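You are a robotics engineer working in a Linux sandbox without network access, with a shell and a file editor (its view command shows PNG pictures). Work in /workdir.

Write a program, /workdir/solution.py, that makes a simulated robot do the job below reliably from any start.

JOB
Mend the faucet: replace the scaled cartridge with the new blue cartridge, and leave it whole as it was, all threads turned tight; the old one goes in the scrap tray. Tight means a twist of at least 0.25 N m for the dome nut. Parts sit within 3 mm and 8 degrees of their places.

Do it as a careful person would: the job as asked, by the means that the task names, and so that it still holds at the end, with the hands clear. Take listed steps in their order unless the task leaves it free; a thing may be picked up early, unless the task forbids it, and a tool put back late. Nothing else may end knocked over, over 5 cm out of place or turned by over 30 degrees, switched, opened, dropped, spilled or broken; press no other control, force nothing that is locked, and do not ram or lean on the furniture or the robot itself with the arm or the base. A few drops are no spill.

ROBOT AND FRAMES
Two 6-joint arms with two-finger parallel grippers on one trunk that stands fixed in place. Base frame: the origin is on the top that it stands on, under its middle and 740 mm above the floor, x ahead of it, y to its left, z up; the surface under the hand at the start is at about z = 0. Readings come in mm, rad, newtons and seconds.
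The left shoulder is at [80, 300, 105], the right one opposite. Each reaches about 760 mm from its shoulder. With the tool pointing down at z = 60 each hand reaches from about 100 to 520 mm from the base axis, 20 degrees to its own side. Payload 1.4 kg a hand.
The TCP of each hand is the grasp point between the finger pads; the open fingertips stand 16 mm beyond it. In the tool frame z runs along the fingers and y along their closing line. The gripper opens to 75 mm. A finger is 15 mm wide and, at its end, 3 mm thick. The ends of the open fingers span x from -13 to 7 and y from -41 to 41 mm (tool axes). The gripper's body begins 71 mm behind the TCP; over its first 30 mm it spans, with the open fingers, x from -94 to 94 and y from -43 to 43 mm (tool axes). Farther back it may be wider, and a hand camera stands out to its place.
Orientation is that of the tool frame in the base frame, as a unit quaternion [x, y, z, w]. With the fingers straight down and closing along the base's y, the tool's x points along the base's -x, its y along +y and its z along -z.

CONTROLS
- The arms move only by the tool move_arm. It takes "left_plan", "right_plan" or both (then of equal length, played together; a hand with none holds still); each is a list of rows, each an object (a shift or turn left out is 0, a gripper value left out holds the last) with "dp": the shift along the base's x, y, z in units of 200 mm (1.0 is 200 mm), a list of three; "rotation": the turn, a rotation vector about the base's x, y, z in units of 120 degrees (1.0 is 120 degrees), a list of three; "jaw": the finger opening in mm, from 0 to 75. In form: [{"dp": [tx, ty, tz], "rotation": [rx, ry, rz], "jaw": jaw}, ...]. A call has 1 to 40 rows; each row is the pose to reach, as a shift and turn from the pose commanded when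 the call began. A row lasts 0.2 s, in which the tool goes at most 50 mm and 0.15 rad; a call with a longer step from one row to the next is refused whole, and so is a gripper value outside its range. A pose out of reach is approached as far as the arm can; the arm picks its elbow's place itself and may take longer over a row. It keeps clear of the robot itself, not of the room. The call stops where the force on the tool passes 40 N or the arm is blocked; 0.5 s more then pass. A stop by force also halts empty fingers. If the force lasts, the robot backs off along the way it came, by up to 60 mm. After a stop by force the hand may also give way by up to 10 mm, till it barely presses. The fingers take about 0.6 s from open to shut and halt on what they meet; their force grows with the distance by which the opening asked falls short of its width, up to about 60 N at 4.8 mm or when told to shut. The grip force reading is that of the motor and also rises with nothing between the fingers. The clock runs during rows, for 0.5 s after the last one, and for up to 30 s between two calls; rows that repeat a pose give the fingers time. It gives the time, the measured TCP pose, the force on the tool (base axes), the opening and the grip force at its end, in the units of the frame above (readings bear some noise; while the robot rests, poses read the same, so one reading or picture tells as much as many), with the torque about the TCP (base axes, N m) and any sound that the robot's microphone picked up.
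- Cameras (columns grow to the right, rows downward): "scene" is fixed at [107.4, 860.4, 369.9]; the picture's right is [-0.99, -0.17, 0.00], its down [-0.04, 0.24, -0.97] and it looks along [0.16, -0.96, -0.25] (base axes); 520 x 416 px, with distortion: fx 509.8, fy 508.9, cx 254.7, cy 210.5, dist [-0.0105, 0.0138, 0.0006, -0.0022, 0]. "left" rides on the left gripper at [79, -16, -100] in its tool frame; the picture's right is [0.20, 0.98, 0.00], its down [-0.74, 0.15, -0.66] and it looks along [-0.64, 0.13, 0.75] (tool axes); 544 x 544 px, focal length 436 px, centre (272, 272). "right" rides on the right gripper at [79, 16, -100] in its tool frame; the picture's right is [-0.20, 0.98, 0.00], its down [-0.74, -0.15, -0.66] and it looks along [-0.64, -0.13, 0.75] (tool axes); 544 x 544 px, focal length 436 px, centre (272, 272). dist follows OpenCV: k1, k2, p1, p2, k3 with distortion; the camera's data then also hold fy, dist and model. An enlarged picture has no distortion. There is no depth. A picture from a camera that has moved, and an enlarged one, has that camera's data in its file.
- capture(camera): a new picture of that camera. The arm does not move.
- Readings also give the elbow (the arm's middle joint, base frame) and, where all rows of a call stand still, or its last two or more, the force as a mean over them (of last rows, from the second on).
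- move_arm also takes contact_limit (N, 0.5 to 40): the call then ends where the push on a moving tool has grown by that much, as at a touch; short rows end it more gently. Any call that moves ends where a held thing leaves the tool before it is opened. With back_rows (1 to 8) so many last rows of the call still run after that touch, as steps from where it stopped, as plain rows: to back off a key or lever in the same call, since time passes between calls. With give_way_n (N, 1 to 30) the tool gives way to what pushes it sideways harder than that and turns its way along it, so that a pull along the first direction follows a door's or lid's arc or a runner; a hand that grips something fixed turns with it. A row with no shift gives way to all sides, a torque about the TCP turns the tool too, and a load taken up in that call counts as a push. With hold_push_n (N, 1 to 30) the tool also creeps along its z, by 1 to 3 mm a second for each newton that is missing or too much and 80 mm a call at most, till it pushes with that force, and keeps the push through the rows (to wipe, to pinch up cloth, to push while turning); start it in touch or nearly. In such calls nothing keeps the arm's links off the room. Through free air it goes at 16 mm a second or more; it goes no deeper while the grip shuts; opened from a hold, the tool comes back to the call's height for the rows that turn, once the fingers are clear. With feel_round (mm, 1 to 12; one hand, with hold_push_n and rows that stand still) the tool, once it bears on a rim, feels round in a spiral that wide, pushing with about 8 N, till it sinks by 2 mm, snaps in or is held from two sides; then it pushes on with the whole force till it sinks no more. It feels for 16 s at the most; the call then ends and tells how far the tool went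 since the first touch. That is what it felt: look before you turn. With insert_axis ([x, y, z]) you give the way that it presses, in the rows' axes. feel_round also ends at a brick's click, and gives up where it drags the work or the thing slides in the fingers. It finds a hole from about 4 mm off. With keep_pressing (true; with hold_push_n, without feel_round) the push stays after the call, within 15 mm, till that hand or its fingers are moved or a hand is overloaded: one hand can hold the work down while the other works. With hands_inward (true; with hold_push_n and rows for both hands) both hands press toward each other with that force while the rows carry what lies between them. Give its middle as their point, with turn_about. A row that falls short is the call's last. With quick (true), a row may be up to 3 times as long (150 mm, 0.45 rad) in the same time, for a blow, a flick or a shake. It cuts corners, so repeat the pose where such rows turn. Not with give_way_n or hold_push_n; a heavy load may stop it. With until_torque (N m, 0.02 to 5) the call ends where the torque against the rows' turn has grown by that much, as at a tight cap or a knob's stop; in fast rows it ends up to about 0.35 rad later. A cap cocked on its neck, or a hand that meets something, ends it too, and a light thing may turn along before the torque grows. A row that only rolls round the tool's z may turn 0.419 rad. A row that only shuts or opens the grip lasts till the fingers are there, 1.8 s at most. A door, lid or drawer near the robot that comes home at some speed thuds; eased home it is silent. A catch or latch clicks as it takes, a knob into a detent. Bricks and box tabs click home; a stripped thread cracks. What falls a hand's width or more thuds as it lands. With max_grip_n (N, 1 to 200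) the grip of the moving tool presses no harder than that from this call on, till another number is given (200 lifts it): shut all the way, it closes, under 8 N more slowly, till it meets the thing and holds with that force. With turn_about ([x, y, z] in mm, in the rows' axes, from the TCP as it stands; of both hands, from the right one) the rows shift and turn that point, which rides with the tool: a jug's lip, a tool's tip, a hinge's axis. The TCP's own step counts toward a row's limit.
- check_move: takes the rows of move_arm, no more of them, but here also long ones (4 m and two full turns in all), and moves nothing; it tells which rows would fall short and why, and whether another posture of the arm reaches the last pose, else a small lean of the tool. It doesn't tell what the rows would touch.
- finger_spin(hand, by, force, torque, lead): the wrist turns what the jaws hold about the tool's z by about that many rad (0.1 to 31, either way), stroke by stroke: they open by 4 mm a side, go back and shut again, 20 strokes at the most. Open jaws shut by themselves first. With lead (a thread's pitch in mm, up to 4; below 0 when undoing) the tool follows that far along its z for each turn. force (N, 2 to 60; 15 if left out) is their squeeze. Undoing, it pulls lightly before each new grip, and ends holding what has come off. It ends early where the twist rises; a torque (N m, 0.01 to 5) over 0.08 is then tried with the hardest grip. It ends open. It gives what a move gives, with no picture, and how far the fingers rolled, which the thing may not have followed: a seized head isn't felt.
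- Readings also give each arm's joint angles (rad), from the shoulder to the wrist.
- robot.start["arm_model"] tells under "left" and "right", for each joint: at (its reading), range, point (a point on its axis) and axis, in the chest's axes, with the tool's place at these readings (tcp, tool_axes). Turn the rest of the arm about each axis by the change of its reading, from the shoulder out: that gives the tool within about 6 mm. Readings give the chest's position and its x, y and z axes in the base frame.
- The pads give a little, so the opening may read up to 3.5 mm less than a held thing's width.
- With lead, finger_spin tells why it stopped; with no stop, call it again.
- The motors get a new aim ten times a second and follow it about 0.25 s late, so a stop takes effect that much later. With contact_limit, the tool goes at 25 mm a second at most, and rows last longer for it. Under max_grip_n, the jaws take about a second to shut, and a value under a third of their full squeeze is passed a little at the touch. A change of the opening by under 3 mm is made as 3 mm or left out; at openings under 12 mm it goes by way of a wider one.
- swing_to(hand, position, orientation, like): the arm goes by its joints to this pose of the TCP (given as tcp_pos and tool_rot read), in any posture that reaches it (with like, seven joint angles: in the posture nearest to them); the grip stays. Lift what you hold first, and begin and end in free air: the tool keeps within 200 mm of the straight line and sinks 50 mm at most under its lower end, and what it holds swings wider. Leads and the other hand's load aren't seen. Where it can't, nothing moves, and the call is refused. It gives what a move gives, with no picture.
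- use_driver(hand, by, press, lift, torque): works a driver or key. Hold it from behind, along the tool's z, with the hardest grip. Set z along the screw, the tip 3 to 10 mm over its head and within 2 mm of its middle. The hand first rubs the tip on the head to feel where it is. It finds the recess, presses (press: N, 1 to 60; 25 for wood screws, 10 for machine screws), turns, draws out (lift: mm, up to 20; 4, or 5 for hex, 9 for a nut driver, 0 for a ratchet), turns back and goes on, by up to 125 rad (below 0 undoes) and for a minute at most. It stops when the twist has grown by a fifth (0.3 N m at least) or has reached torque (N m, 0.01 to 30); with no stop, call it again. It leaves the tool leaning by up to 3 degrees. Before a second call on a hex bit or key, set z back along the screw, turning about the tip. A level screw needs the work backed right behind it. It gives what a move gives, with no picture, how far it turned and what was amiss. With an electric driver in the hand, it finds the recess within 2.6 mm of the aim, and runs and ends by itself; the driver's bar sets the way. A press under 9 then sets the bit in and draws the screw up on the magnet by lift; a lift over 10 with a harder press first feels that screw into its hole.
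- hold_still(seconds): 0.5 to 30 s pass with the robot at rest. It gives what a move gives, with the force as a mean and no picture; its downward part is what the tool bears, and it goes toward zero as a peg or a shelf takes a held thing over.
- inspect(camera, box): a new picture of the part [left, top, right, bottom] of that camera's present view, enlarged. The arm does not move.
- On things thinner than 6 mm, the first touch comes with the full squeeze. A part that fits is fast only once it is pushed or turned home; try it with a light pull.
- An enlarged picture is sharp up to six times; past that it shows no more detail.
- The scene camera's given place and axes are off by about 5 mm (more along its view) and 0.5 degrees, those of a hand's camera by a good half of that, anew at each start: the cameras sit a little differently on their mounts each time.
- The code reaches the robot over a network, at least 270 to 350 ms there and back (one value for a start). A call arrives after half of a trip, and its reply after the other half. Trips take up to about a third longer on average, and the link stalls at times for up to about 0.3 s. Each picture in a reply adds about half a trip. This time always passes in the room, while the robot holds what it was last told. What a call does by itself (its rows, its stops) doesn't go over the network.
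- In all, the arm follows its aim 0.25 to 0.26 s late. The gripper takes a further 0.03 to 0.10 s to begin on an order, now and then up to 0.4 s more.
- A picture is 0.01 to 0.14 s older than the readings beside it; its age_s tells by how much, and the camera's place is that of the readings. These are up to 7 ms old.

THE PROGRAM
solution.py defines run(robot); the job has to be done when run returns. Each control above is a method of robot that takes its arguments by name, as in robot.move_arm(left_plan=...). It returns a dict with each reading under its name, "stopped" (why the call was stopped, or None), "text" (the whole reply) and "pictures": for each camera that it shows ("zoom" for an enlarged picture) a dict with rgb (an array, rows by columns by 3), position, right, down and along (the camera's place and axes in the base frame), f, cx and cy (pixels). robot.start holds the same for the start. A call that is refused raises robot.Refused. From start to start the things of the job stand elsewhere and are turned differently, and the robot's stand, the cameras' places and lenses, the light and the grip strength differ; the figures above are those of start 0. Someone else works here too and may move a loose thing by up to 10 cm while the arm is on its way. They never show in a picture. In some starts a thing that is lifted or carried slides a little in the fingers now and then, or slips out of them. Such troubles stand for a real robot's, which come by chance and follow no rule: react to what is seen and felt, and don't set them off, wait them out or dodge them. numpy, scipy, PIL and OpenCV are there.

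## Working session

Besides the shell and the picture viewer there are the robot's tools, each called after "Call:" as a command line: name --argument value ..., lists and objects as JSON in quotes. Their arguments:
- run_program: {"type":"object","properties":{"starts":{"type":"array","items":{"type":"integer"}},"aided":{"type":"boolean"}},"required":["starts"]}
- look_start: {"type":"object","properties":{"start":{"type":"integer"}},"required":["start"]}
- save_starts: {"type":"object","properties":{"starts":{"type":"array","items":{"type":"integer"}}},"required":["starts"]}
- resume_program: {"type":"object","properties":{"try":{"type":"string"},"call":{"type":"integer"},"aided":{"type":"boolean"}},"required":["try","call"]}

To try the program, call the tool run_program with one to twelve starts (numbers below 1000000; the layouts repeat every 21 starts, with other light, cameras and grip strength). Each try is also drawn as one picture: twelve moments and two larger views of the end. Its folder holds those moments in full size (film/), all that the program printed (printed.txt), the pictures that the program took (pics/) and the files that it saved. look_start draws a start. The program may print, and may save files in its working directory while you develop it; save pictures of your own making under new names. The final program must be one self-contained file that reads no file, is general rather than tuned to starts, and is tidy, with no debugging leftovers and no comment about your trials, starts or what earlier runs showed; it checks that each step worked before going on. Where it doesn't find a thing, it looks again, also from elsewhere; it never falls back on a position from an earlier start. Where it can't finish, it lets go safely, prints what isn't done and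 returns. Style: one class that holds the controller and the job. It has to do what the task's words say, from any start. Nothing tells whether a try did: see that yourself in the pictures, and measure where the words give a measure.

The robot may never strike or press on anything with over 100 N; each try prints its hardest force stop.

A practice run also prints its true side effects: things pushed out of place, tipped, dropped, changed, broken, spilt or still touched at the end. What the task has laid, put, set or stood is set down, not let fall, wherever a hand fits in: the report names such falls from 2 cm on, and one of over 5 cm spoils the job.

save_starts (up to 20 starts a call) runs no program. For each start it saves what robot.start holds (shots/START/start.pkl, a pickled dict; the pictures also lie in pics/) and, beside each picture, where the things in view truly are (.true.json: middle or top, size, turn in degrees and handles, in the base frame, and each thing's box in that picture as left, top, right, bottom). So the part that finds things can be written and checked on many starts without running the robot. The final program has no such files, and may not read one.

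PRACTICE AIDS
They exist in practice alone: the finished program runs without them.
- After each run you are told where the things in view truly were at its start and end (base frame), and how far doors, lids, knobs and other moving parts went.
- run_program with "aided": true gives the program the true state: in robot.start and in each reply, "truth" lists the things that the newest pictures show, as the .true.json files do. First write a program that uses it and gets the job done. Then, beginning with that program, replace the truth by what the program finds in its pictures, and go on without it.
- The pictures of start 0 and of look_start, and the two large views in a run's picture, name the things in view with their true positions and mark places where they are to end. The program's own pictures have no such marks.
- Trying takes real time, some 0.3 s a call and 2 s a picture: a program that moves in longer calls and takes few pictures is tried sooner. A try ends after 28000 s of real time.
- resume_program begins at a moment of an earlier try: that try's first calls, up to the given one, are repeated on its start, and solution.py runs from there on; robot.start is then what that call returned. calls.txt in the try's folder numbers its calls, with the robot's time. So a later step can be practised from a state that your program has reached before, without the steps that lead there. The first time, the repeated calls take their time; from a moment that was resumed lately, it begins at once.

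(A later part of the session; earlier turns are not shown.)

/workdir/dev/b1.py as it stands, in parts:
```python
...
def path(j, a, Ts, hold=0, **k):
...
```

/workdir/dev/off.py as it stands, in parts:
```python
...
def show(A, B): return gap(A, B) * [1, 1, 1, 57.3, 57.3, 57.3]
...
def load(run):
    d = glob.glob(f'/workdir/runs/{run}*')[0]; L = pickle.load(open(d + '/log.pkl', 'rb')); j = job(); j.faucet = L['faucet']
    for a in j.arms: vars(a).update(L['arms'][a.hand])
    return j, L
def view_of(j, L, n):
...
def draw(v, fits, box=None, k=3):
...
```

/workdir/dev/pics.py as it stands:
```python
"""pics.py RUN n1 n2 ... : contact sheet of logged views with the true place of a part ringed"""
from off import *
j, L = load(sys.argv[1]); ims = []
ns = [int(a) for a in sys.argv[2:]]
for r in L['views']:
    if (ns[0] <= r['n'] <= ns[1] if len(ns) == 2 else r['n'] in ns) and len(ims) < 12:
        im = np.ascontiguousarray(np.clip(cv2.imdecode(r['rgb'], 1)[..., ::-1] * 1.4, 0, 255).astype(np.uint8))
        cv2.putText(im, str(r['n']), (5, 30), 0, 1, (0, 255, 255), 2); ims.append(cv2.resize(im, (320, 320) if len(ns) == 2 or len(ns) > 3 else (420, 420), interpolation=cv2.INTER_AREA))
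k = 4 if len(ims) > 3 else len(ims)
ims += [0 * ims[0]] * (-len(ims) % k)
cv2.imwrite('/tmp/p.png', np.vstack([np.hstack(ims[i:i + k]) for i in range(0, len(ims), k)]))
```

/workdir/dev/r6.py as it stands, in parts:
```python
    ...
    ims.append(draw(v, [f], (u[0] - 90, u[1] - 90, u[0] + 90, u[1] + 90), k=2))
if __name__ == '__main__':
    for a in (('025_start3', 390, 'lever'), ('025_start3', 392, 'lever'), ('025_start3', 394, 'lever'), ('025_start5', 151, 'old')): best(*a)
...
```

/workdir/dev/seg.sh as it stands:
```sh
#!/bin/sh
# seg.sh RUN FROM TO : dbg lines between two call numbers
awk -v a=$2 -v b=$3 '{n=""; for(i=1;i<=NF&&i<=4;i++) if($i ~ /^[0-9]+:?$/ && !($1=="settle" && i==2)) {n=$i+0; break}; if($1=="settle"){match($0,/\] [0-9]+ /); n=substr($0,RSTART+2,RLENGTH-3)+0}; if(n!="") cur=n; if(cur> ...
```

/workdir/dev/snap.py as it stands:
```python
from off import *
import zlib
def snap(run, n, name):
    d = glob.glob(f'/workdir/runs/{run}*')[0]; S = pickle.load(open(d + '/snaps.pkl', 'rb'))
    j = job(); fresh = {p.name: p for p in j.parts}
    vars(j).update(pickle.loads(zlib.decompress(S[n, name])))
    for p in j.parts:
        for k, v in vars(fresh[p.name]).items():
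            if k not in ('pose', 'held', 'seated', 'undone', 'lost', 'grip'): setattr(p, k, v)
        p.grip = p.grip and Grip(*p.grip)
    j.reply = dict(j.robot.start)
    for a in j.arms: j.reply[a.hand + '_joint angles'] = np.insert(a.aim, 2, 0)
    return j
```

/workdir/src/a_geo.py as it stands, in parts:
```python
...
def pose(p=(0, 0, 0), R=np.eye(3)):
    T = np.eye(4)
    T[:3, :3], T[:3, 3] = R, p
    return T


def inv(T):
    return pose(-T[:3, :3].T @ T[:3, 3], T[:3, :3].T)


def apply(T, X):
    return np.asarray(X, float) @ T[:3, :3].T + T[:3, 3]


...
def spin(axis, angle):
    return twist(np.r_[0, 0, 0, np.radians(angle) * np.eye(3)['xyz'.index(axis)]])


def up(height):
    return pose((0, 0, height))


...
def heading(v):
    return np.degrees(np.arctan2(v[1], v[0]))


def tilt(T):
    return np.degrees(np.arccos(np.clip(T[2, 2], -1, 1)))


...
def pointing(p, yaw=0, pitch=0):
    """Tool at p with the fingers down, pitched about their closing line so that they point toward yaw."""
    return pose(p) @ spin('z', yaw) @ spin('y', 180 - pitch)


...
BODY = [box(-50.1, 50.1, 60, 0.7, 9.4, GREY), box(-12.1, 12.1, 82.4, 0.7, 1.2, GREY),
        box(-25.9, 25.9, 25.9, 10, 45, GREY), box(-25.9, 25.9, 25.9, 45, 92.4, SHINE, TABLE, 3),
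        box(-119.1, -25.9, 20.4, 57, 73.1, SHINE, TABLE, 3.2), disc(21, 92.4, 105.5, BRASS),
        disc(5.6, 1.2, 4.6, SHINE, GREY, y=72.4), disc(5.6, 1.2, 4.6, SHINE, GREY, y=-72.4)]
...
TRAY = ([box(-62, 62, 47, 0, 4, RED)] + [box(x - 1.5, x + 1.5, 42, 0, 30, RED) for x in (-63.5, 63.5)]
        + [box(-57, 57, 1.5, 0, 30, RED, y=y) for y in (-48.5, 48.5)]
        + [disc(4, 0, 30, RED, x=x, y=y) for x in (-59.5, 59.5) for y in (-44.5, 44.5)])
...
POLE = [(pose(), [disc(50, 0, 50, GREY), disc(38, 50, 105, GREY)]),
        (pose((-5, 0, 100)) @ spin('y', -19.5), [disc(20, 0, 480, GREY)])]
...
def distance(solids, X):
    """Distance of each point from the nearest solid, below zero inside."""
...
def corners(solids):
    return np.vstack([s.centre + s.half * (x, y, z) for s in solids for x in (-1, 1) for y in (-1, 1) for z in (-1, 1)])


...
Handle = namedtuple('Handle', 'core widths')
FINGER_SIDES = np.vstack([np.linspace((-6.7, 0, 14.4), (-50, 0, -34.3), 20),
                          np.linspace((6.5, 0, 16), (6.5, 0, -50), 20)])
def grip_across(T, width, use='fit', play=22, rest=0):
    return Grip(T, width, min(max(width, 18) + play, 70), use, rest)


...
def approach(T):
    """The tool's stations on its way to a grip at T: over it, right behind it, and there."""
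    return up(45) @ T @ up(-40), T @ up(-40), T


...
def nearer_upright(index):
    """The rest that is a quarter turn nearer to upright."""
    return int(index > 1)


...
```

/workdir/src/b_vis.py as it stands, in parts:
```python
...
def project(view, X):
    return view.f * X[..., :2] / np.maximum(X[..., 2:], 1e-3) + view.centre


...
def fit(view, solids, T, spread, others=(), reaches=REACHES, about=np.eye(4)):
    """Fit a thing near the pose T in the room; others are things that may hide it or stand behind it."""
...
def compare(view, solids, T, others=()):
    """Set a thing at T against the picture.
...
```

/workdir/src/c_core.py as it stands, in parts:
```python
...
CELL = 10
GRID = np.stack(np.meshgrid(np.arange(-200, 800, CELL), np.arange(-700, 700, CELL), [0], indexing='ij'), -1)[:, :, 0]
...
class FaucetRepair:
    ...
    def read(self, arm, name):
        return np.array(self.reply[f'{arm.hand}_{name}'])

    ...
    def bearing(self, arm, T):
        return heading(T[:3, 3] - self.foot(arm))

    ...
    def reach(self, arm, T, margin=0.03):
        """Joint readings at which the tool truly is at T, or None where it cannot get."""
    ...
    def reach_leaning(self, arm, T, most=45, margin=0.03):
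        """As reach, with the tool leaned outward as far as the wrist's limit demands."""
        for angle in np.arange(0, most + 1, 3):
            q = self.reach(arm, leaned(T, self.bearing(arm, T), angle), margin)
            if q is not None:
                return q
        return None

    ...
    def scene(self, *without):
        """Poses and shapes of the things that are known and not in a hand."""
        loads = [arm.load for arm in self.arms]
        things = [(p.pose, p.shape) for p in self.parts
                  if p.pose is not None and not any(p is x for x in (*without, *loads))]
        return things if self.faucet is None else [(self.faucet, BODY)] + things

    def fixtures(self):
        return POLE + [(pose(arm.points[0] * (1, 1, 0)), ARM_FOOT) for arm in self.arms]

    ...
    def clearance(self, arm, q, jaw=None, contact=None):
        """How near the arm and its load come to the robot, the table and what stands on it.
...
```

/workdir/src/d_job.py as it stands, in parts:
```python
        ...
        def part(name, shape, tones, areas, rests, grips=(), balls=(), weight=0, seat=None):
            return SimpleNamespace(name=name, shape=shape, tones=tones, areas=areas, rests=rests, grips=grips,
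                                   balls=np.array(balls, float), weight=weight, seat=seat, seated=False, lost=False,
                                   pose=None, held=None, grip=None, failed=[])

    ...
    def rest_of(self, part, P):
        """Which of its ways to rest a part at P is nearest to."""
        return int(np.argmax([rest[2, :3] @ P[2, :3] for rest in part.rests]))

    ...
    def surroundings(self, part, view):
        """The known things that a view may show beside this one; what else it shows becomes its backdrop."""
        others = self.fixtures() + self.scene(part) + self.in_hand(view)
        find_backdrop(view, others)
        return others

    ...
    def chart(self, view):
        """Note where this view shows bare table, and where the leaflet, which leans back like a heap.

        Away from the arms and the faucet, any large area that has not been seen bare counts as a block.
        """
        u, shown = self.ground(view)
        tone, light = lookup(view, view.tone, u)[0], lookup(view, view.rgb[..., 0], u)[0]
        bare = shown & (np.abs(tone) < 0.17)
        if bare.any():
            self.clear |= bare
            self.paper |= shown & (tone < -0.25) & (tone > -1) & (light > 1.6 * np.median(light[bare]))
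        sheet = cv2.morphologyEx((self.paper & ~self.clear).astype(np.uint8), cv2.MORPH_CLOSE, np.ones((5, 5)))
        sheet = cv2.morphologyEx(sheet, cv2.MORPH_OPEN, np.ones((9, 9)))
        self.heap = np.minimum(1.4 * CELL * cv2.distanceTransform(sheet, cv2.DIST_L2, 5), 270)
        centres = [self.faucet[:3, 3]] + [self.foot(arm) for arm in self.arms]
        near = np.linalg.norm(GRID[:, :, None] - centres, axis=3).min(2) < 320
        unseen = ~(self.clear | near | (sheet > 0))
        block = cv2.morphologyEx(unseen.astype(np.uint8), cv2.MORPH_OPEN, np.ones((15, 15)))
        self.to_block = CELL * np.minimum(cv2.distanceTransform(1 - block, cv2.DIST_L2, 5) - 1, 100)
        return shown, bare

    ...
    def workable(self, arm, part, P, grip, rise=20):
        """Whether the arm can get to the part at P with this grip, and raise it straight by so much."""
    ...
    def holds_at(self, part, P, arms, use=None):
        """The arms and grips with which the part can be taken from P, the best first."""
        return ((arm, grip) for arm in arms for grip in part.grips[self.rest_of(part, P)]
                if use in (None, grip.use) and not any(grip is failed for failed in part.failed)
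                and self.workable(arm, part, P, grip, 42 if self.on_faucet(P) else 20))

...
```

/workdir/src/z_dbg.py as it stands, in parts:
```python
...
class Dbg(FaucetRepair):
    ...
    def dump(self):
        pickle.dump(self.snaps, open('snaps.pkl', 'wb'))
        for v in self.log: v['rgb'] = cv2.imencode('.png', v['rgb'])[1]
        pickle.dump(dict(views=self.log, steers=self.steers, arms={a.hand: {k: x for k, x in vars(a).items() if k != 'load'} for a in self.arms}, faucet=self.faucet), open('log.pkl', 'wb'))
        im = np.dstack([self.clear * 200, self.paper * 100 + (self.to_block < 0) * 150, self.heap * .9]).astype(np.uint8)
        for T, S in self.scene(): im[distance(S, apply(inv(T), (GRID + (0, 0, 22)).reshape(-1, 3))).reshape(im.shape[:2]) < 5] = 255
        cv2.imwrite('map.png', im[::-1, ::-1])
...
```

```bash
cd /workdir/dev && grep -n "^X\|^> recover\|^> refit_lever\|^  grip" ../runs/059_start110/dbg.txt | sed -E 's/ +/ /g' | cut -c1-150; ./seg.sh 059_start110 262 383 150 | head -42; python3 - <<'E'
import pickle
V=pickle.load(open('/workdir/runs/059_start110/log.pkl','rb'))['views']
print([v['n'] for v in V if v['n']>270 and 'lever handle' in v['fresh']], V[-1]['truth']['lever handle'])
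E
```

```text
69: grip 142 l new cartridge rest 0 fit w8.5 o40 slant 34 to 15 at [39.4 75.2 -1.3]
90: grip 174 l dome nut rest 0 fit w48.5 o70 slant 0 to 83 at [331.5 86.8 0. ]
128:> refit_lever 236 t=627.5
132: grip 239 l lever rest 0 fit w44 o66 slant 20 to -1 at [301.2 185.8 0.5]
139:X pick_up 247: Setback('the lever slipped out of the fingers')
140:> recover 247 t=652.1
144:> refit_lever 254 t=671.4
149: grip 258 l lever rest 0 fit w44 o66 slant 20 to 19 at [299.8 162.8 0. ]
156:X refit_lever 267: Setback('the lever slipped out of the fingers')
157:> recover 267 t=718.2
207:X locate 381: Failure('the lever is not to be found')
 there 262 lever True 182 0.88 m0.02 err [ 4.1 0.1 -0.5] yaw -0 tilt 0/0
 settle 0 [0.4 0.4 1.6] 263 l tool [ 63.9 168.1 25.6] yaw 166 tilt 159.8 F [-0.1 0. 1. ] tz 0.05 w 66.0 g 0.1
 gauge 265 lever True [(124, 0.89)] [ 0.6 -0.3 -0.8 -0. -0.5 -0. ] err [3.5 1. 0.1] yaw -0 tilt 1/0
 ! 267 ['stopped in row 4 (left hand): the held thing left the tool; the commanded pose is now the measured one'] [(0.0, 45.4), (0.0, 43.9)]
X refit_lever 267: Setback('the lever slipped out of the fingers')
> recover 267 t=718.2
 spot 272 lever False [(48, 0.26, 0, 0.14, 442), (45, 0.25, 0, 0.17, 380)] 
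 spot 274 lever False [(54, 0.28, 0, 0.07, 119), (44, 0.21, 2, 0.12, 48)] 
 spot 276 lever False [(36, 0.65, 0, 0.11, 80), (33, 0.92, 1, 0.28, 49)] 
 spot 278 lever False [(19, 0.35, 0, 0.07, -218)] 
 spot 281 lever False [(49, 0.27, 0, 0.09, 27), (44, 0.39, 3, 0.04, -20)] 
 spot 283 lever False [(57, 0.34, 0, 0.11, 676), (54, 0.33, 0, 0.07, 812)] 
 spot 285 lever False [(12, 0.07, 0, 0.17, -1717)] 
 spot 287 lever False [(64, 0.39, 0, 0.09, 572), (62, 0.35, 0, 0.1, 599)] 
 spot 289 lever False [(62, 0.28, 0, 0.09, 1067), (61, 0.27, 0, 0.09, 1086)] 
 spot 291 lever False [(42, 0.39, 4, 0.03, 255), (41, 0.47, 2, 0.06, 294)] 
 sight 294 r True 285 0.61 [-12.9 14.4 8.6 3.6 1.8 -3.8]
 sight 296 r True 284 0.64 [-1.6 3.5 0.8 0.4 -0.1 -0. ]
 sight 298 r True 269 0.65 [-1.5 -1.9 2.6 0.2 0.1 0.3]
 sight 300 r True 369 0.68 [ 0.5 -2.3 -0. 0.1 0. -0.3]
 sight 302 r True 355 0.67 [ 0.7 2.1 2.4 -0. -0.4 -0.3]
 spot 304 lever False [(55, 0.44, 3, 0.07, 878), (33, 0.65, 0, 0.1, 485)] 
 spot 306 lever False [(43, 0.31, 4, 0.12, 27), (34, 0.16, 3, 0.11, 48)] 
 spot 308 lever False [(24, 0.22, 0, 0.05, -13), (17, 0.27, 1, 0.04, 23)] 
 spot 310 lever False [(9, 0.06, 0, 0.14, -4684)] 
 spot 312 lever False [(10, 0.06, 0, 0.05, -483)] 
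 spot 314 lever False [(10, 0.07, 0, 0.12, -7458)] 
 spot 316 lever False [(18, 0.86, 2, 0.14, 6), (1, 0.03, 0, 0.07, -575)] 
 spot 318 lever True [(102, 0.5, 2, 0.09, 532), (93, 0.44, 2, 0.09, 528)] (([473.2, 222. , 26.5]), 2, 'err [ 44.3 49.8 -40. ] tilt 180/125')
 spot 320 lever False [(46, 0.26, 2, 0.05, -391), (42, 0.34, 4, 0.05, -16)] 
 spot 322 lever False [(0, 0.0, 2, 0.05, -86)] 
 spot 325 lever False [(21, 0.08, 2, 0.08, -739)] 
 spot 327 lever False [(75, 0.45, 4, 0.16, 1152), (73, 0.51, 3, 0.19, 1199)] 
 spot 329 lever False [(25, 0.12, 2, 0.07, -256)] 
 spot 331 lever False [(0, 0.0, 2, 1.0, 0)] 
 spot 333 lever False [(93, 0.41, 0, 0.12, 702), (83, 0.41, 0, 0.08, 662)] 
 spot 335 lever False [(74, 0.48, 3, 0.12, 284), (68, 0.5, 4, 0.12, 277)] 
 spot 337 lever False [(32, 0.27, 2, 0.07, 50), (32, 0.22, 4, 0.06, -8)] 
 spot 339 lever True [(73, 0.42, 4, 0.08, 449), (69, 0.61, 3, 0.06, 612)] (([ 177.9, -152.1, 22.2]), 3, 'err [-212.7 -346.7 -33.7] tilt 102/125')
 spot 341 lever False [(63, 0.5, 0, 0.05, 581), (61, 0.48, 0, 0.05, 580)] 
 spot 343 lever False [(18, 0.16, 0, 0.07, -8), (15, 0.23, 4, 0.06, 162)] 
 spot 346 lever False [(22, 0.45, 4, 0.02, 14), (21, 0.42, 3, 0.02, 6)] 
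[272, 274, 276, 278, 281, 283, 285, 287, 289, 291, 294, 296, 298, 300, 302, 304, 306, 308, 310, 312, 314, 316, 318, 320, 322, 325, 327, 329, 331, 333, 335, 337, 339, 341, 343, 346, 348, 350, 352, 354, 356, 358, 360, 362, 364, 367, 369, 371, 373, 375, 377, 379, 381] {'name': 'lever handle', 'centre': [392.0, 165.0, 53.0], 'size': [44.0, 110.0, 27.0], 'yaw': -82.0, 'tilt': 125, 'foot_top_z': [0.0, 106.0]}
```

```bash
cd /workdir/dev && grep -n "^X\|^> relay\|^> refit_lever\|^  grip\|spot.*lever True" ../runs/059_start114/dbg.txt | sed -E 's/ +/ /g; s/array//; s/\[\([0-9]+, .*\)\] \(/(/' | cut -c1-150 | tail -42
```

```text
54: grip 104 r dome nut rest 0 turn w48.5 o70 slant 43 to 1 at [220.8 -45.7 99.1]
84:> relay 152 t=431.5 new cartridge
86: grip 154 r new cartridge rest 0 shift w34.5 o56.5 slant 22 to 112 at [ 3.3 94.9 0. ]
98: grip 178 r new cartridge rest 0 fit w8.5 o40 slant 18 to -1 at [ 290.1 -412.5 -2. ]
119: grip 208 r dome nut rest 0 fit w48.5 o70 slant 0 to 105 at [ 319.2 -136.9 -0. ]
161:> refit_lever 279 t=749.9
164: spot 282 lever True (([149.2, 120.6, -1.1]), 0, 'err [-1.5 1.3 -1.6] yaw 1 tilt 0/0')
165: grip 282 r lever rest 0 fit w44 o66 slant 13 to 68 at [149.2 120.6 -1.1]
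172:X pick_up 296: Setback('the lever slipped out of the fingers')
175: spot 301 lever True (([150.9, 131.5, 0. ]), 0, 'err [-0.7 1. -0.5] yaw 0 tilt 0/0')
176: spot 303 lever True (([150.1, 132. , 0. ]), 0, 'err [-1.5 1.6 -0.5] yaw 1 tilt 0/0')
177:> refit_lever 303 t=803.7
180: spot 305 lever True (([151.9, 131.9, 0. ]), 0, 'err [ 0.3 1.4 -0.5] yaw 0 tilt 0/0')
181: spot 307 lever True (([149.9, 131.3, 0. ]), 0, 'err [-1.7 0.8 -0.5] yaw 1 tilt 0/0')
182: grip 307 r lever rest 0 fit w44 o66 slant 20 to 2 at [149.9 131.3 0. ]
189:X refit_lever 320: Setback('the lever slipped out of the fingers')
192: spot 323 lever True (([197.7, 206.9, 0. ]), 0, 'err [ 0.9 1.3 -0.5] yaw 0 tilt 0/0')
193: spot 325 lever True (([196.3, 209.8, 0. ]), 0, 'err [-0.5 4.2 -0.5] yaw 0 tilt 0/0')
194:> refit_lever 325 t=875.5
197: spot 327 lever True (([197.2, 208.7, 0. ]), 0, 'err [ 0.5 3.1 -0.5] yaw -0 tilt 0/0')
198: spot 329 lever True (([195.3, 211.3, 0. ]), 0, 'err [-1.4 5.7 -0.5] yaw 0 tilt 0/0')
199:> relay 329 t=892.9 lever
201: grip 331 r lever rest 0 fit w44 o66 slant 28 to 59 at [195.3 211.3 0. ]
213: spot 356 lever True (([149.1, 86. , -2.5]), 0, 'err [-1.8 2.6 -3. ] yaw 0 tilt 0/0')
214: grip 356 r lever rest 0 fit w44 o66 slant 20 to -87 at [149.1 86. -2.5]
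221:X refit_lever 368: Setback('the lever slipped out of the fingers')
226: spot 377 lever True (([ 77.2, -16. , 22.6]), 4, 'err [-54. 15. 8.6] tilt 90/180')
240: spot 406 lever True (([374. , 18.6, 26.5]), 2, 'err [298.1 27.7 -1. ] tilt 180/180')
242: spot 410 lever True (([367.4, 21.5, 26.5]), 2, 'err [291.7 28.8 -1. ] tilt 180/180')
244: spot 414 lever True (([373.2, 17.2, 26.5]), 2, 'err [297.4 25.7 -1. ] tilt 180/180')
247: spot 420 lever True (([80. , 26.7, 22.6]), 3, 'err [-64.1 34.2 8.6] tilt 90/180')
249: spot 424 lever True (([63.6, 40.2, 26. ]), 4, 'err [-22.7 16.3 15.1] tilt 88/180')
251: spot 428 lever True (([90.6, 24.2, 22.6]), 3, 'err [-53.5 31.9 8.6] tilt 90/180')
255: spot 436 lever True (([139.1, -18.3, 26.5]), 2, 'err [ 1.6 1.3 -1. ] tilt 180/180')
256: spot 438 lever True (([138. , -18.5, 26.5]), 2, 'err [ 0.7 1.3 -1. ] tilt 180/180')
257:> refit_lever 438 t=1307.7
260: spot 441 lever True (([136.3, -18.5, 26.5]), 2, 'err [-1.1 1.3 -1. ] tilt 180/180')
266: spot 453 lever True (([136.4, -18.3, 26.5]), 2, 'err [-1. 1.5 -1. ] tilt 180/180')
272: spot 465 lever True (([139.8, -19.2, 26.5]), 2, 'err [ 2.4 0.5 -1. ] tilt 180/180')
273: spot 467 lever True (([135.3, -20.5, 26.5]), 2, 'err [-2. -0.6 -1. ] tilt 180/180')
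274:> relay 467 t=1474.2 lever
275:X relay 467: Failure('the lever lies where no hand can take it')
```

```bash
cd /workdir/dev && python3 pics.py 059_start110 272 274 283 287 289 318 320 333 && cp /tmp/p.png /tmp/a.png && python3 pics.py 059_start114 373 377 436 465 && python3 -c "
import cv2,numpy as np
cv2.imwrite('/tmp/p.png', np.vstack([cv2.imread('/tmp/a.png'),cv2.imread('/tmp/p.png')]))"
```

```text
(no output)
```

View /tmp/p.png

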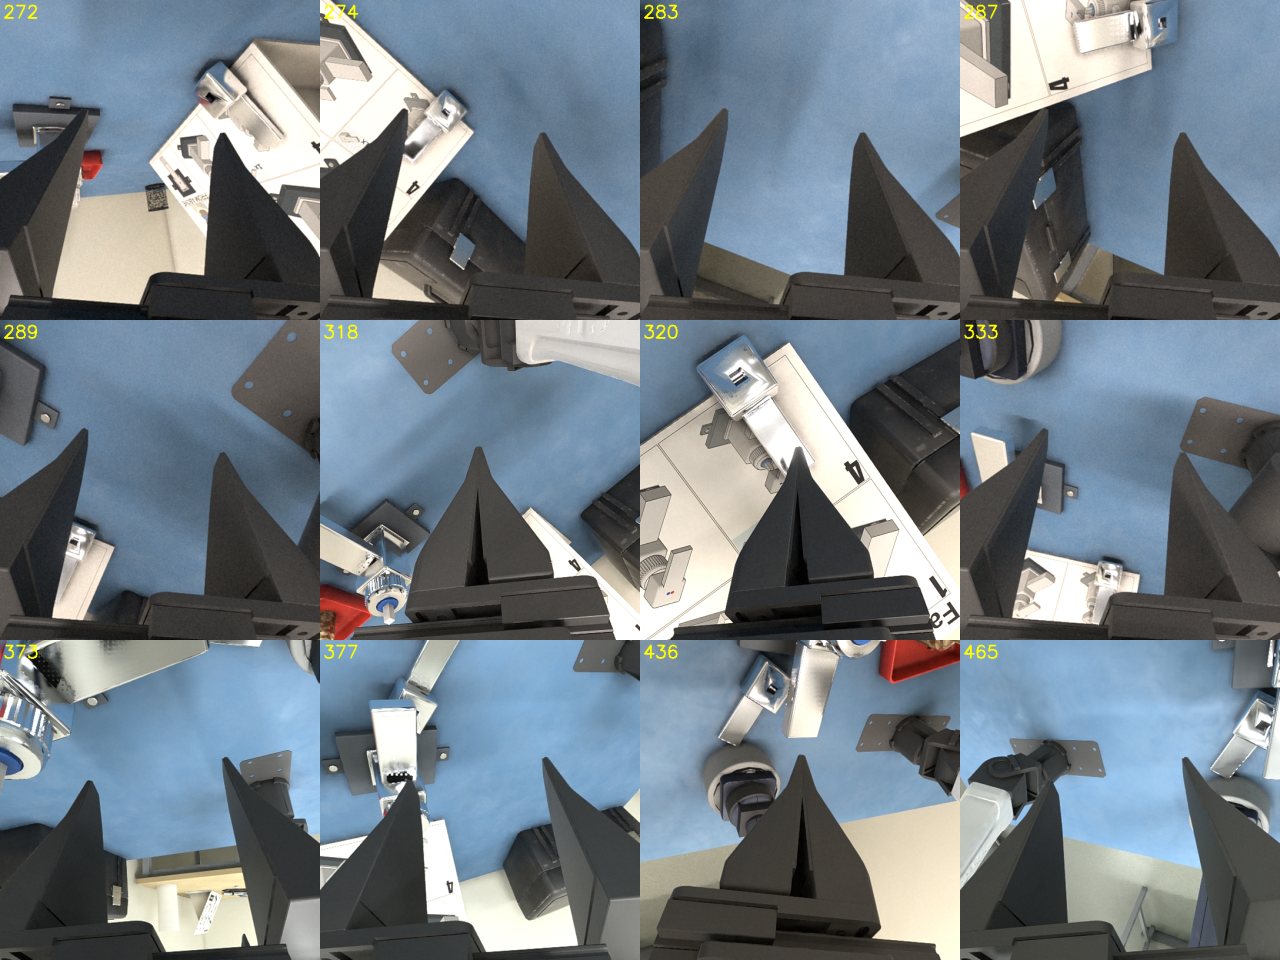

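```bash
cd /workdir/dev && cat > t7.py <<'E'
from snap import *
import re
for d in sorted(glob.glob('/workdir/runs/05[89]_*'), key=lambda d: int(d.split('start')[-1]) % 21):
    run = d.split('/')[-1]; S = pickle.load(open(d + '/snaps.pkl', 'rb'))
    n = min(k[0] for k in S if k[1] == 'scrap_old'); j = snap(run, n, 'scrap_old')
    H = GRID[j.heap > 0]
    out = []
    for p in (j.lever, j.nut):
        c = apply(p.pose, p.balls[:, :3].mean(0)) * (1, 1, 0)
        out.append(f"{p.name[:5]} {c[:2].round()} leaf {np.linalg.norm(H - c, axis=1).min() if len(H) else 999:.0f} faucet {np.linalg.norm(c - j.faucet[:3, 3]):.0f}")
    print(int(d.split('start')[-1]) % 21, j.arm.hand[0], j.faucet[:2, 3].round(), *out)
E
python3 t7.py | awk '!s[$1]++' | sed -E 's/ +/ /g'; cat > t8.py <<'E'
from snap import *
import re
R = []
for d in sorted(glob.glob('/workdir/runs/0[45]*_*')):
    if not os.path.exists(d + '/snaps.pkl') or not open(d + '/dbg.txt').read().startswith('> survey'): continue
    txt = open(d + '/dbg.txt').read(); V = None
    for m in re.finditer(r"^X (\w+) (\d+): Setback\('the (.*?) slipped", txt, re.M):
        n = int(m[2]); name = m[3]
        try: j = snap(d.split('/')[-1], n, 'recover')
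        except Exception: continue
        V = V or pickle.load(open(d + '/log.pkl', 'rb'))['views']
        p = next(p for p in j.parts if p.name == name); tn = {'lever': 'lever handle', 'old cartridge': 'scaled cartridge', 'new cartridge': 'blue cartridge'}.get(name, name)
        t = next((v['truth'][tn] for v in V if v['n'] > n and tn in v['fresh']), None)
        if t is None: continue
        c = apply(p.pose, corners(p.shape).min(0) / 2 + corners(p.shape).max(0) / 2); off = j.faucet[:3, 3] - np.r_[V[3]['truth'].get('dome nut', {'centre': j.faucet[:3, 3]})['centre'][:2], 0]
        R.append(f"{name[:3]} z{c[2]:.0f} f{np.linalg.norm((c - j.faucet[:3, 3])[:2]):.0f} went {np.linalg.norm((t['centre'] + off - c)[:2]):.0f} t{t['tilt']}")
print(' | '.join(sorted(R)))
E
python3 t8.py
```

```text
0 l [318. 99.] lever [400. 311.] leaf 149 faucet 227 dome [181. -0.] leaf 310 faucet 169
1 l [320. 148.] lever [360. 460.] leaf 184 faucet 315 dome [181. 29.] leaf 239 faucet 183
2 r [268. -47.] lever [ 200. -199.] leaf 280 faucet 167 dome [100. -70.] leaf 386 faucet 169
3 l [321. 98.] lever [260. 310.] leaf 287 faucet 220 dome [280. 493.] leaf 396 faucet 396
4 r [321. -97.] lever [ 392. -291.] leaf 125 faucet 206 dome [209. -40.] leaf 262 faucet 125
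5 l [224. -2.] lever [269. 200.] leaf 131 faucet 207 dome [331. 89.] leaf 72 faucet 140
6 l [220. 4.] lever [284. 223.] leaf 160 faucet 228 dome [280. 130.] leaf 140 faucet 140
7 l [270. 50.] lever [391. 332.] leaf 207 faucet 307 dome [380. 210.] leaf 113 faucet 195
8 l [323. 98.] lever [429. 300.] leaf 143 faucet 229 dome [191. -12.] leaf 329 faucet 172
9 r [221. -46.] lever [141. 90.] leaf 247 faucet 157 dome [ 320. -138.] leaf 60 faucet 135
10 l [318. 104.] lever [339. 310.] leaf 182 faucet 207 dome [411. 482.] leaf 280 faucet 389
11 l [221. 47.] lever [309. 250.] leaf 137 faucet 221 dome [341. 138.] leaf 79 faucet 151
12 l [318. 99.] lever [249. 430.] leaf 361 faucet 338 dome [180. -22.] leaf 298 faucet 183
13 l [265. 148.] lever [151. 31.] leaf 239 faucet 164 dome [392. 420.] leaf 135 faucet 300
14 l [319. 96.] lever [431. 289.] leaf 154 faucet 223 dome [171. -12.] leaf 349 faucet 183
15 l [322. 102.] lever [197. 13.] leaf 323 faucet 154 dome [380. 340.] leaf 111 faucet 245
16 l [318. 98.] lever [319. 301.] leaf 225 faucet 203 dome [178. 0.] leaf 252 faucet 171
17 l [317. 150.] lever [319. 369.] leaf 241 faucet 219 dome [210. 1.] leaf 360 faucet 184
18 l [320. 100.] lever [151. 30.] leaf 359 faucet 183 dome [412. 340.] leaf 137 faucet 257
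19 l [321. 99.] lever [410. 310.] leaf 150 faucet 229 dome [239. 360.] leaf 327 faucet 274
20 l [322. 101.] lever [339. 298.] leaf 121 faucet 198 dome [181. 0.] leaf 259 faucet 174
dom z116 f125 went 49 t180 | dom z139 f2 went 2 t0 | dom z141 f1 went 1 t0 | dom z173 f3 went 1 t25 | dom z175 f9 went 9 t0 | dom z177 f135 went 14 t0 | dom z179 f214 went 34 t0 | dom z182 f2 went 2 t0 | dom z186 f155 went 159 t180 | dom z33 f361 went 12 t0 | dom z36 f394 went 21 t0 | dom z73 f191 went 16 t0 | dom z75 f370 went 14 t0 | dom z78 f173 went 7 t0 | dom z79 f137 went 12 t0 | dom z81 f168 went 21 t0 | dom z85 f158 went 16 t180 | dom z89 f181 went 13 t0 | lev z116 f174 went 23 t0 | lev z122 f223 went 131 t0 | lev z127 f267 went 51 t0 | lev z131 f278 went 75 t180 | lev z156 f143 went 134 t180 | lev z159 f177 went 127 t125 | lev z177 f290 went 7 t0 | lev z180 f146 went 80 t180 | lev z186 f164 went 66 t0 | lev z193 f48 went 248 t0 | lev z30 f228 went 9 t0 | lev z32 f227 went 11 t0 | lev z74 f213 went 4 t0 | lev z79 f192 went 6 t0 | lev z83 f158 went 6 t0 | lev z86 f176 went 6 t0 | lev z86 f223 went 20 t0 | lev z87 f142 went 9 t0 | lev z87 f207 went 31 t0 | lev z98 f237 went 31 t0 | new z101 f164 went 14 t0 | new z80 f165 went 37 t90 | new z84 f172 went 17 t90 | new z88 f368 went 57 t90 | new z89 f125 went 8 t0 | new z95 f161 went 55 t90 | old z153 f110 went 78 t90 | old z179 f79 went 104 t90
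```

```bash
cd /workdir/dev && cat > t9.py <<'E'
from off import *
j, L = load('059_start110'); p = j.lever; ims = []; tones = []
for n in (272, 274, 287, 320, 333):
    v = view_of(j, L, n); j.arm = v.arm; p.lost = True
    R = spin('z', 8) @ spin('y', 125); off = j.faucet[:3, 3] - (215, 0, 0)
    T = pose(np.array((392, 165, 53)) + off) @ R @ pose((33, 0, -13))
    others = j.surroundings(p, v)
    f = fit(v, p.shape, T, [8, 8, 3, .1, .1, .2], others); m = compare(v, p.shape, f.pose, others); m0 = compare(v, p.shape, T, others)
    print(n, f.count, round(f.share, 2), round(m.mismatch, 2), int(m.gain), int(m0.gain), show(f.pose, T))
    u = project(v, apply(inv(v.camera) @ T, (-25, 0, 13))).round().astype(int).clip(100, 444); b = (u[0] - 100, u[1] - 100, u[0] + 100, u[1] + 100)
    ims.append(cv2.resize(draw(v, [f], b, k=2), (300, 300), interpolation=cv2.INTER_AREA))
    t = np.dstack([v.tone, v.tone, v.tone + v.backdrop * .5])[b[1]:b[3], b[0]:b[2]]
    tones.append(cv2.resize(np.clip(200 + 200 * t, 0, 255).astype(np.uint8), (300, 300)))
cv2.imwrite('/tmp/p.png', np.vstack([np.hstack(ims[:4]), np.hstack(tones[:4])]))
E
python3 t9.py; cat > t10.py <<'E'
from snap import *
j = snap('059_start114', 467, 'relay'); p = j.lever; print(p.pose.round(2), j.faucet[:3, 3])
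for arm in j.arms:
    R = []
    for g in p.grips[2]:
        A, B, T = approach(p.pose @ g.pose)
        qs = [j.reach(arm, T, .06), j.reach(arm, up(20) @ T, .04), j.reach_leaning(arm, B, 30), j.reach_leaning(arm, A)]
        if all(q is not None for q in qs): R.append(([round(j.clearance(arm, q, g.opening, contact=p)) for q in qs], g.width, g.opening, round(180 - tilt(T)), round(heading(T[:3, 2]))))
    print(arm.hand, len(p.grips[2]), len(R), *sorted(R, key=lambda r: -min(r[0]))[:4], sep='\n  ')
E
python3 t10.py
```

```text
272 55 0.28 0.05 -807 -682 [2.3 6.7 1.5 1.9 1.7 6.5]
274 45 0.45 0.04 -295 -296 [ 1.2  5.7  1.6 -7.7 -1.9 -4.8]
287 2 0.02 0.07 -999 -964 [-0.1  0.1 -0.1 -0.1 -0.   0.1]
320 48 0.28 0.08 -2721 -2907 [ 5.1 -0.5 -3.6 -9.5 -2.8 -6.9]
333 70 0.48 0.14 605 596 [-0.8  6.9  0.2 -2.6  2.4  2.6]
[[  0.9  -0.5  -0.  135.3]
 [ -0.5  -0.9  -0.  -20.5]
 [  0.    0.   -1.   26.5]
 [  0.    0.    0.    1. ]] [221.2 -45.6   0. ]
left
  96
  50
  ([-22, -21, -15, 4], 30, 52, 22, -29)
  ([-22, -21, -15, 4], 30, 42, 22, -29)
  ([-23, -13, -2, 9], 44, 66, 18, 61)
  ([-23, -13, -2, 9], 44, 66, 18, 61)
right
  96
  72
  ([-22, -17, -11, 14], 44, 66, 22, 151)
  ([-22, -17, -11, 14], 44, 56, 22, 151)
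  ([-17, -16, -23, 2], 44, 66, 38, 151)
  ([-23, -13, -2, 5], 44, 66, 18, 61)
```

View /tmp/p.png

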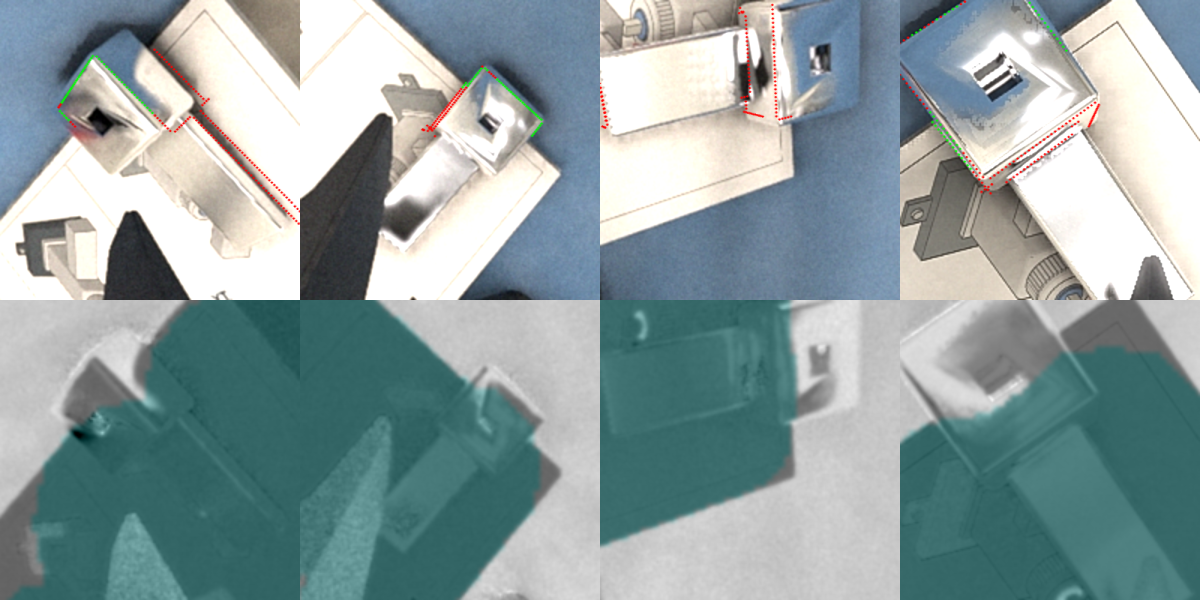

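```bash
cd /workdir/dev && cat > mc.py <<'E'
from snap import *
import time
def samples(run, N, seed=0):
    d = glob.glob(f'/workdir/runs/{run}*')[0]; S = pickle.load(open(d + '/snaps.pkl', 'rb'))
    n = min(k[0] for k in S if k[1] == 'refit_lever'); j = snap(run, n, 'refit_lever'); rng = np.random.default_rng(seed)
    j.lever.pose = None
    for p, w in ((j.lever, [.55, .05, .3, .05, .05]), (j.nut, [.6, .05, .35]), (j.new, [.2, .8])):
        home = p.pose; k = 0
        while k < N:
            r, a = rng.uniform(50, 200), rng.uniform(0, 360); i = rng.choice(len(w), p=w)
            P = pose(j.faucet[:3, 3]) @ spin('z', a) @ pose((r, 0, 0)) @ spin('z', rng.uniform(0, 360)) @ p.rests[i]
            X = np.vstack([apply(P, s.centre + s.half * rng.uniform(-1, 1, (60, 3)) * (.8 if s.round else 1)) for s in p.shape])
            if min(distance(Sh, apply(inv(T), X)).min() for T, Sh in j.scene(p) + j.fixtures()) < 1: continue
            if map_coordinates(j.heap, (X[:, :2] - GRID[0, 0, :2]).T / CELL, order=1).max() > 3: continue
            k += 1; p.pose = P; p.failed = []; p.seated = False
            if p is j.nut and i != 1: p.pose = P @ spin('z', heading(spin('z', j.bearing(j.arm, P))[:3, 0] @ P[:3, :3]))
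            yield j, p, i
        p.pose = home
if __name__ == '__main__':
    for run in sys.argv[1:]:
        bad = {}
        for j, p, i in samples(run, 50):
            if not any(j.holds_at(p, p.pose, (j.arm, j.helper))): bad.setdefault(p.name[:3], []).append((int(i), *(p.pose - j.faucet)[:2, 3].round().astype(int).tolist()))
        print(run[-8:], j.faucet[:2, 3].round(), {k: len(v) for k, v in bad.items()}, str(bad.get('lev', [])[:4]).replace(' ', ''), flush=True)
E
time (python3 mc.py 059_start114 059_start110 059_start107 058_start95 & python3 mc.py 059_start108 059_start109 058_start97 058_start101; wait)
```

```text
start108 [321.  98.] {'lev': 7, 'dom': 9, 'new': 2} [(0,-75,-36),(2,75,59),(0,-152,9),(4,-134,84)]
start114 [221. -46.] {'lev': 13, 'dom': 13, 'new': 13} [(2,-114,-27),(0,-75,-36),(2,75,59),(0,-79,-108)]
start109 [321. -97.] {'lev': 9, 'dom': 2, 'new': 1} [(0,-75,-36),(2,75,59),(0,124,44),(2,-180,48)]
start110 [224.  -2.] {'lev': 12, 'dom': 9, 'new': 8} [(2,-114,-27),(0,-75,-36),(2,75,59),(0,-61,-110)]
_start97 [265. 148.] {'lev': 12, 'dom': 10, 'new': 7} [(2,-114,-27),(2,121,93),(0,-75,-36),(2,75,59)]
start101 [317. 150.] {'lev': 7, 'dom': 1, 'new': 2} [(0,-75,-36),(2,75,59),(2,-180,48),(0,-152,9)]
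start107 [268. -47.] {'lev': 12, 'dom': 7, 'new': 5} [(2,-114,-27),(0,-75,-36),(2,75,59),(2,-180,48)]
_start95 [221.  47.] {'lev': 15, 'dom': 8, 'new': 9} [(2,-114,-27),(0,-75,-36),(2,75,59),(2,-54,151)]
real	1m56.773s
user	3m15.660s
sys	0m0.242s
```

```bash
cd /workdir/dev && cat > mc2.py <<'E'
from mc import *
for run in sys.argv[1:]:
    bad = [(p.name, p.pose) for j, p, i in samples(run, 40, int(run.split('start')[1])) if not any(j.holds_at(p, p.pose, (j.arm, j.helper)))]
    pickle.dump(bad, open(f'/tmp/bad_{run}.pkl', 'wb'))
E
(python3 mc2.py 059_start114 059_start110 059_start107 058_start95 & python3 mc2.py 059_start108 059_start109 058_start97 058_start101; wait)
cat > mc3.py <<'E'
from mc import *
def cases(run):
    S = pickle.load(open(f'/workdir/runs/{run}/snaps.pkl', 'rb'))
    j = snap(run, min(k[0] for k in S if k[1] == 'refit_lever'), 'refit_lever'); j.lever.pose = None
    for name, P in pickle.load(open(f'/tmp/bad_{run}.pkl', 'rb')):
        p = next(p for p in j.parts if p.name == name); home = p.pose; p.pose, p.seated, p.failed = P, False, []
        yield j, p
        p.pose = home
RUNS = sorted(f[9:-4] for f in glob.glob('/tmp/bad_*.pkl'))
HANDLES = {'lever': [Handle((-4, 0, 13), (0, 44, 25.5)), Handle((-42, 0, 22.5), (0, 30, 7)), Handle((-75, 0, 22.5), (0, 30, 7))], 'dome nut': [Handle((0, 0, 13), (48.5, 48.5, 25.5))],
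           'new cartridge': [Handle((0, 0, 25), (34.5, 34.5, 0)), Handle((0, 0, 59), (8.5, 8.5, 0))]}
def wide(part, index):
    rest, shape = part.rests[index], part.shape
    yaw = heading(-rest[:3, :3] @ part.rests[nearer_upright(index)][2, :3])
    for handle in HANDLES[part.name]:
        on_axis = handle.widths[0] and abs(rest[2, 2]) > 0.5
        for pitch, lean, turn, flip in product((0, 15, 30, 45, 60), (0, 18, -18, 32, -32), range(0, 360, 22 if on_axis else 90), (0, 180)):
            T = inv(rest) @ pointing(apply(rest, handle.core), yaw + turn, pitch) @ spin('x', lean) @ spin('z', flip) @ pose((3, 0, -8))
            width = handle.widths[np.abs(T[:3, 1]).argmax()]
            edges = np.vstack([FINGER_SIDES + (0, side * (width / 2 + 4), 0) for side in (-1, 1)])
            if width and apply(inv(T), corners(shape))[:, 2].min() > -66 and distance(shape, apply(T, edges)).min() > 0:
                yield grip_across(T, width, 'shift', 12, index), handle.core[0], pitch, lean
if __name__ == '__main__':
    W = {}; from collections import Counter; C = Counter(); K = Counter()
    for run in RUNS[int(sys.argv[1])::2]:
        for j, p in cases(run):
            i = j.rest_of(p, p.pose); k = p.name, i
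            W[k] = W.get(k) or list(wide(p, i))
            g = next((g for g in W[k] for a in (j.arm, j.helper) if j.workable(a, p, p.pose, g[0])), None)
            C[p.name[:3], g is not None] += 1
            if g: K[p.name[:3], g[1:]] += 1
    print(sorted(C.items())); print(str(K.most_common(12)).replace(' ', ''))
E
time (python3 mc3.py 0 & python3 mc3.py 1; wait)
```

```text
[(('dom', False), 16), (('dom', True), 4), (('lev', False), 20), (('lev', True), 6), (('new', False), 17), (('new', True), 3)]
[(('lev',(-75,30,0)),2),(('lev',(-75,0,0)),2),(('dom',(0,0,0)),2),(('lev',(-42,15,0)),1),(('new',(0,15,0)),1),(('lev',(-75,30,-18)),1),(('dom',(0,30,0)),1),(('new',(0,15,18)),1),(('dom',(0,15,0)),1),(('new',(0,30,0)),1)]
[(('dom', False), 12), (('dom', True), 10), (('lev', False), 22), (('lev', True), 3), (('new', False), 16), (('new', True), 7)]
[(('dom',(0,15,0)),5),(('lev',(-75,15,0)),2),(('dom',(0,0,0)),2),(('new',(0,15,18)),2),(('new',(0,15,-18)),2),(('dom',(0,30,0)),2),(('lev',(-4,30,0)),1),(('new',(0,0,32)),1),(('new',(0,30,-18)),1),(('new',(0,15,0)),1),(('dom',(0,45,0)),1)]
real	1m22.753s
user	2m42.957s
sys	0m0.245s
```

```bash
cd /workdir/dev && cat > mc4.py <<'E'
from mc3 import *
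import off
from collections import Counter
C = Counter(); rows = []
for run in RUNS[int(sys.argv[1])::2]:
    for j, p in cases(run):
        ok = lambda: any(j.holds_at(p, p.pose, (j.arm, j.helper))); why = ''
        for k, v in (('heap', 0 * j.heap), ('to_block', 0 * j.heap + 1e3)):
            old = getattr(j, k); setattr(j, k, v); why += k[0] * ok(); setattr(j, k, old)
        old = list(POLE); POLE.clear(); why += 'P' * ok(); POLE.extend(old)
        old = j.scene; j.scene = lambda *w: [t for t in old(*w) if t[1] is j.tray.shape]; why += 'F' * ok()
        j.scene = lambda *w: [t for t in old(*w) if t[1] is not j.tray.shape and t[1] is not j.old.shape]; why += 'T' * ok(); del j.scene
        C[p.name[:3], why] += 1
        rows.append((run, p.name[:3], why, apply(p.pose, p.balls[:, :3]) - j.faucet[:3, 3]))
print(str(sorted(C.items())).replace(' ', '').replace("'", ''))
pickle.dump(rows, open(f'/tmp/rows{sys.argv[1]}.pkl', 'wb'))
E
(python3 mc4.py 0 & python3 mc4.py 1; wait); cat > mc5.py <<'E'
from mc3 import *
rows = sum((pickle.load(open(f'/tmp/rows{i}.pkl', 'rb')) for i in (0, 1)), []); ims = []
for run in RUNS:
    j, _ = next(cases(run)); F = j.faucet[:3, 3]
    g = np.stack(np.meshgrid(np.arange(240, -240, -1.5), np.arange(240, -240, -1.5), indexing='ij'), -1); X = np.c_[g.reshape(-1, 2), np.zeros(320 * 320)] + F
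    cells = (X[:, :2] - GRID[0, 0, :2]).T / CELL; im = np.full((320 * 320, 3), 255, np.uint8)
    im[map_coordinates(j.heap, cells, order=1) > 0] = (200, 230, 230); im[map_coordinates(j.to_block, cells, order=1) <= 0] = (230, 200, 230)
    for T, S in [(j.faucet, BODY), (j.tray.pose, TRAY)] + j.fixtures():
        for z in (3, 65): im[distance(S, apply(inv(T), X + (0, 0, z))) < 0] = 170
    im = im.reshape(320, 320, 3).copy()
    for r, name, why, B in rows:
        if r == run:
            u = ((240 - B[:, 1::-1]) / 1.5).astype(np.int32); col = dict(lev=(0, 0, 220), dom=(0, 150, 0), new=(220, 0, 0))[name]
            cv2.polylines(im, [cv2.convexHull(u)], True, col, 1); cv2.putText(im, why or '?', tuple(map(int, u[0])), 0, .4, col)
    cv2.putText(im, run[-3:], (2, 12), 0, .45, (0, 0, 0)); ims.append(im)
cv2.imwrite('/tmp/p.png', np.vstack([np.hstack(ims[:4]), np.hstack(ims[4:])]))
E
python3 mc5.py
```

```text
[((dom,F),7),((dom,FT),1),((dom,PF),10),((dom,hF),2),((lev,F),16),((lev,P),2),((lev,PF),7),((lev,hF),1),((new,F),8),((new,FT),1),((new,PF),8),((new,T),2),((new,hF),1)]
[((dom,),1),((dom,F),14),((dom,FT),2),((dom,PF),2),((dom,T),1),((dom,hF),2),((lev,),1),((lev,F),19),((lev,P),1),((lev,PF),3),((lev,h),1),((new,F),16),((new,FT),1),((new,P),1),((new,PF),4),((new,hF),1)]
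```

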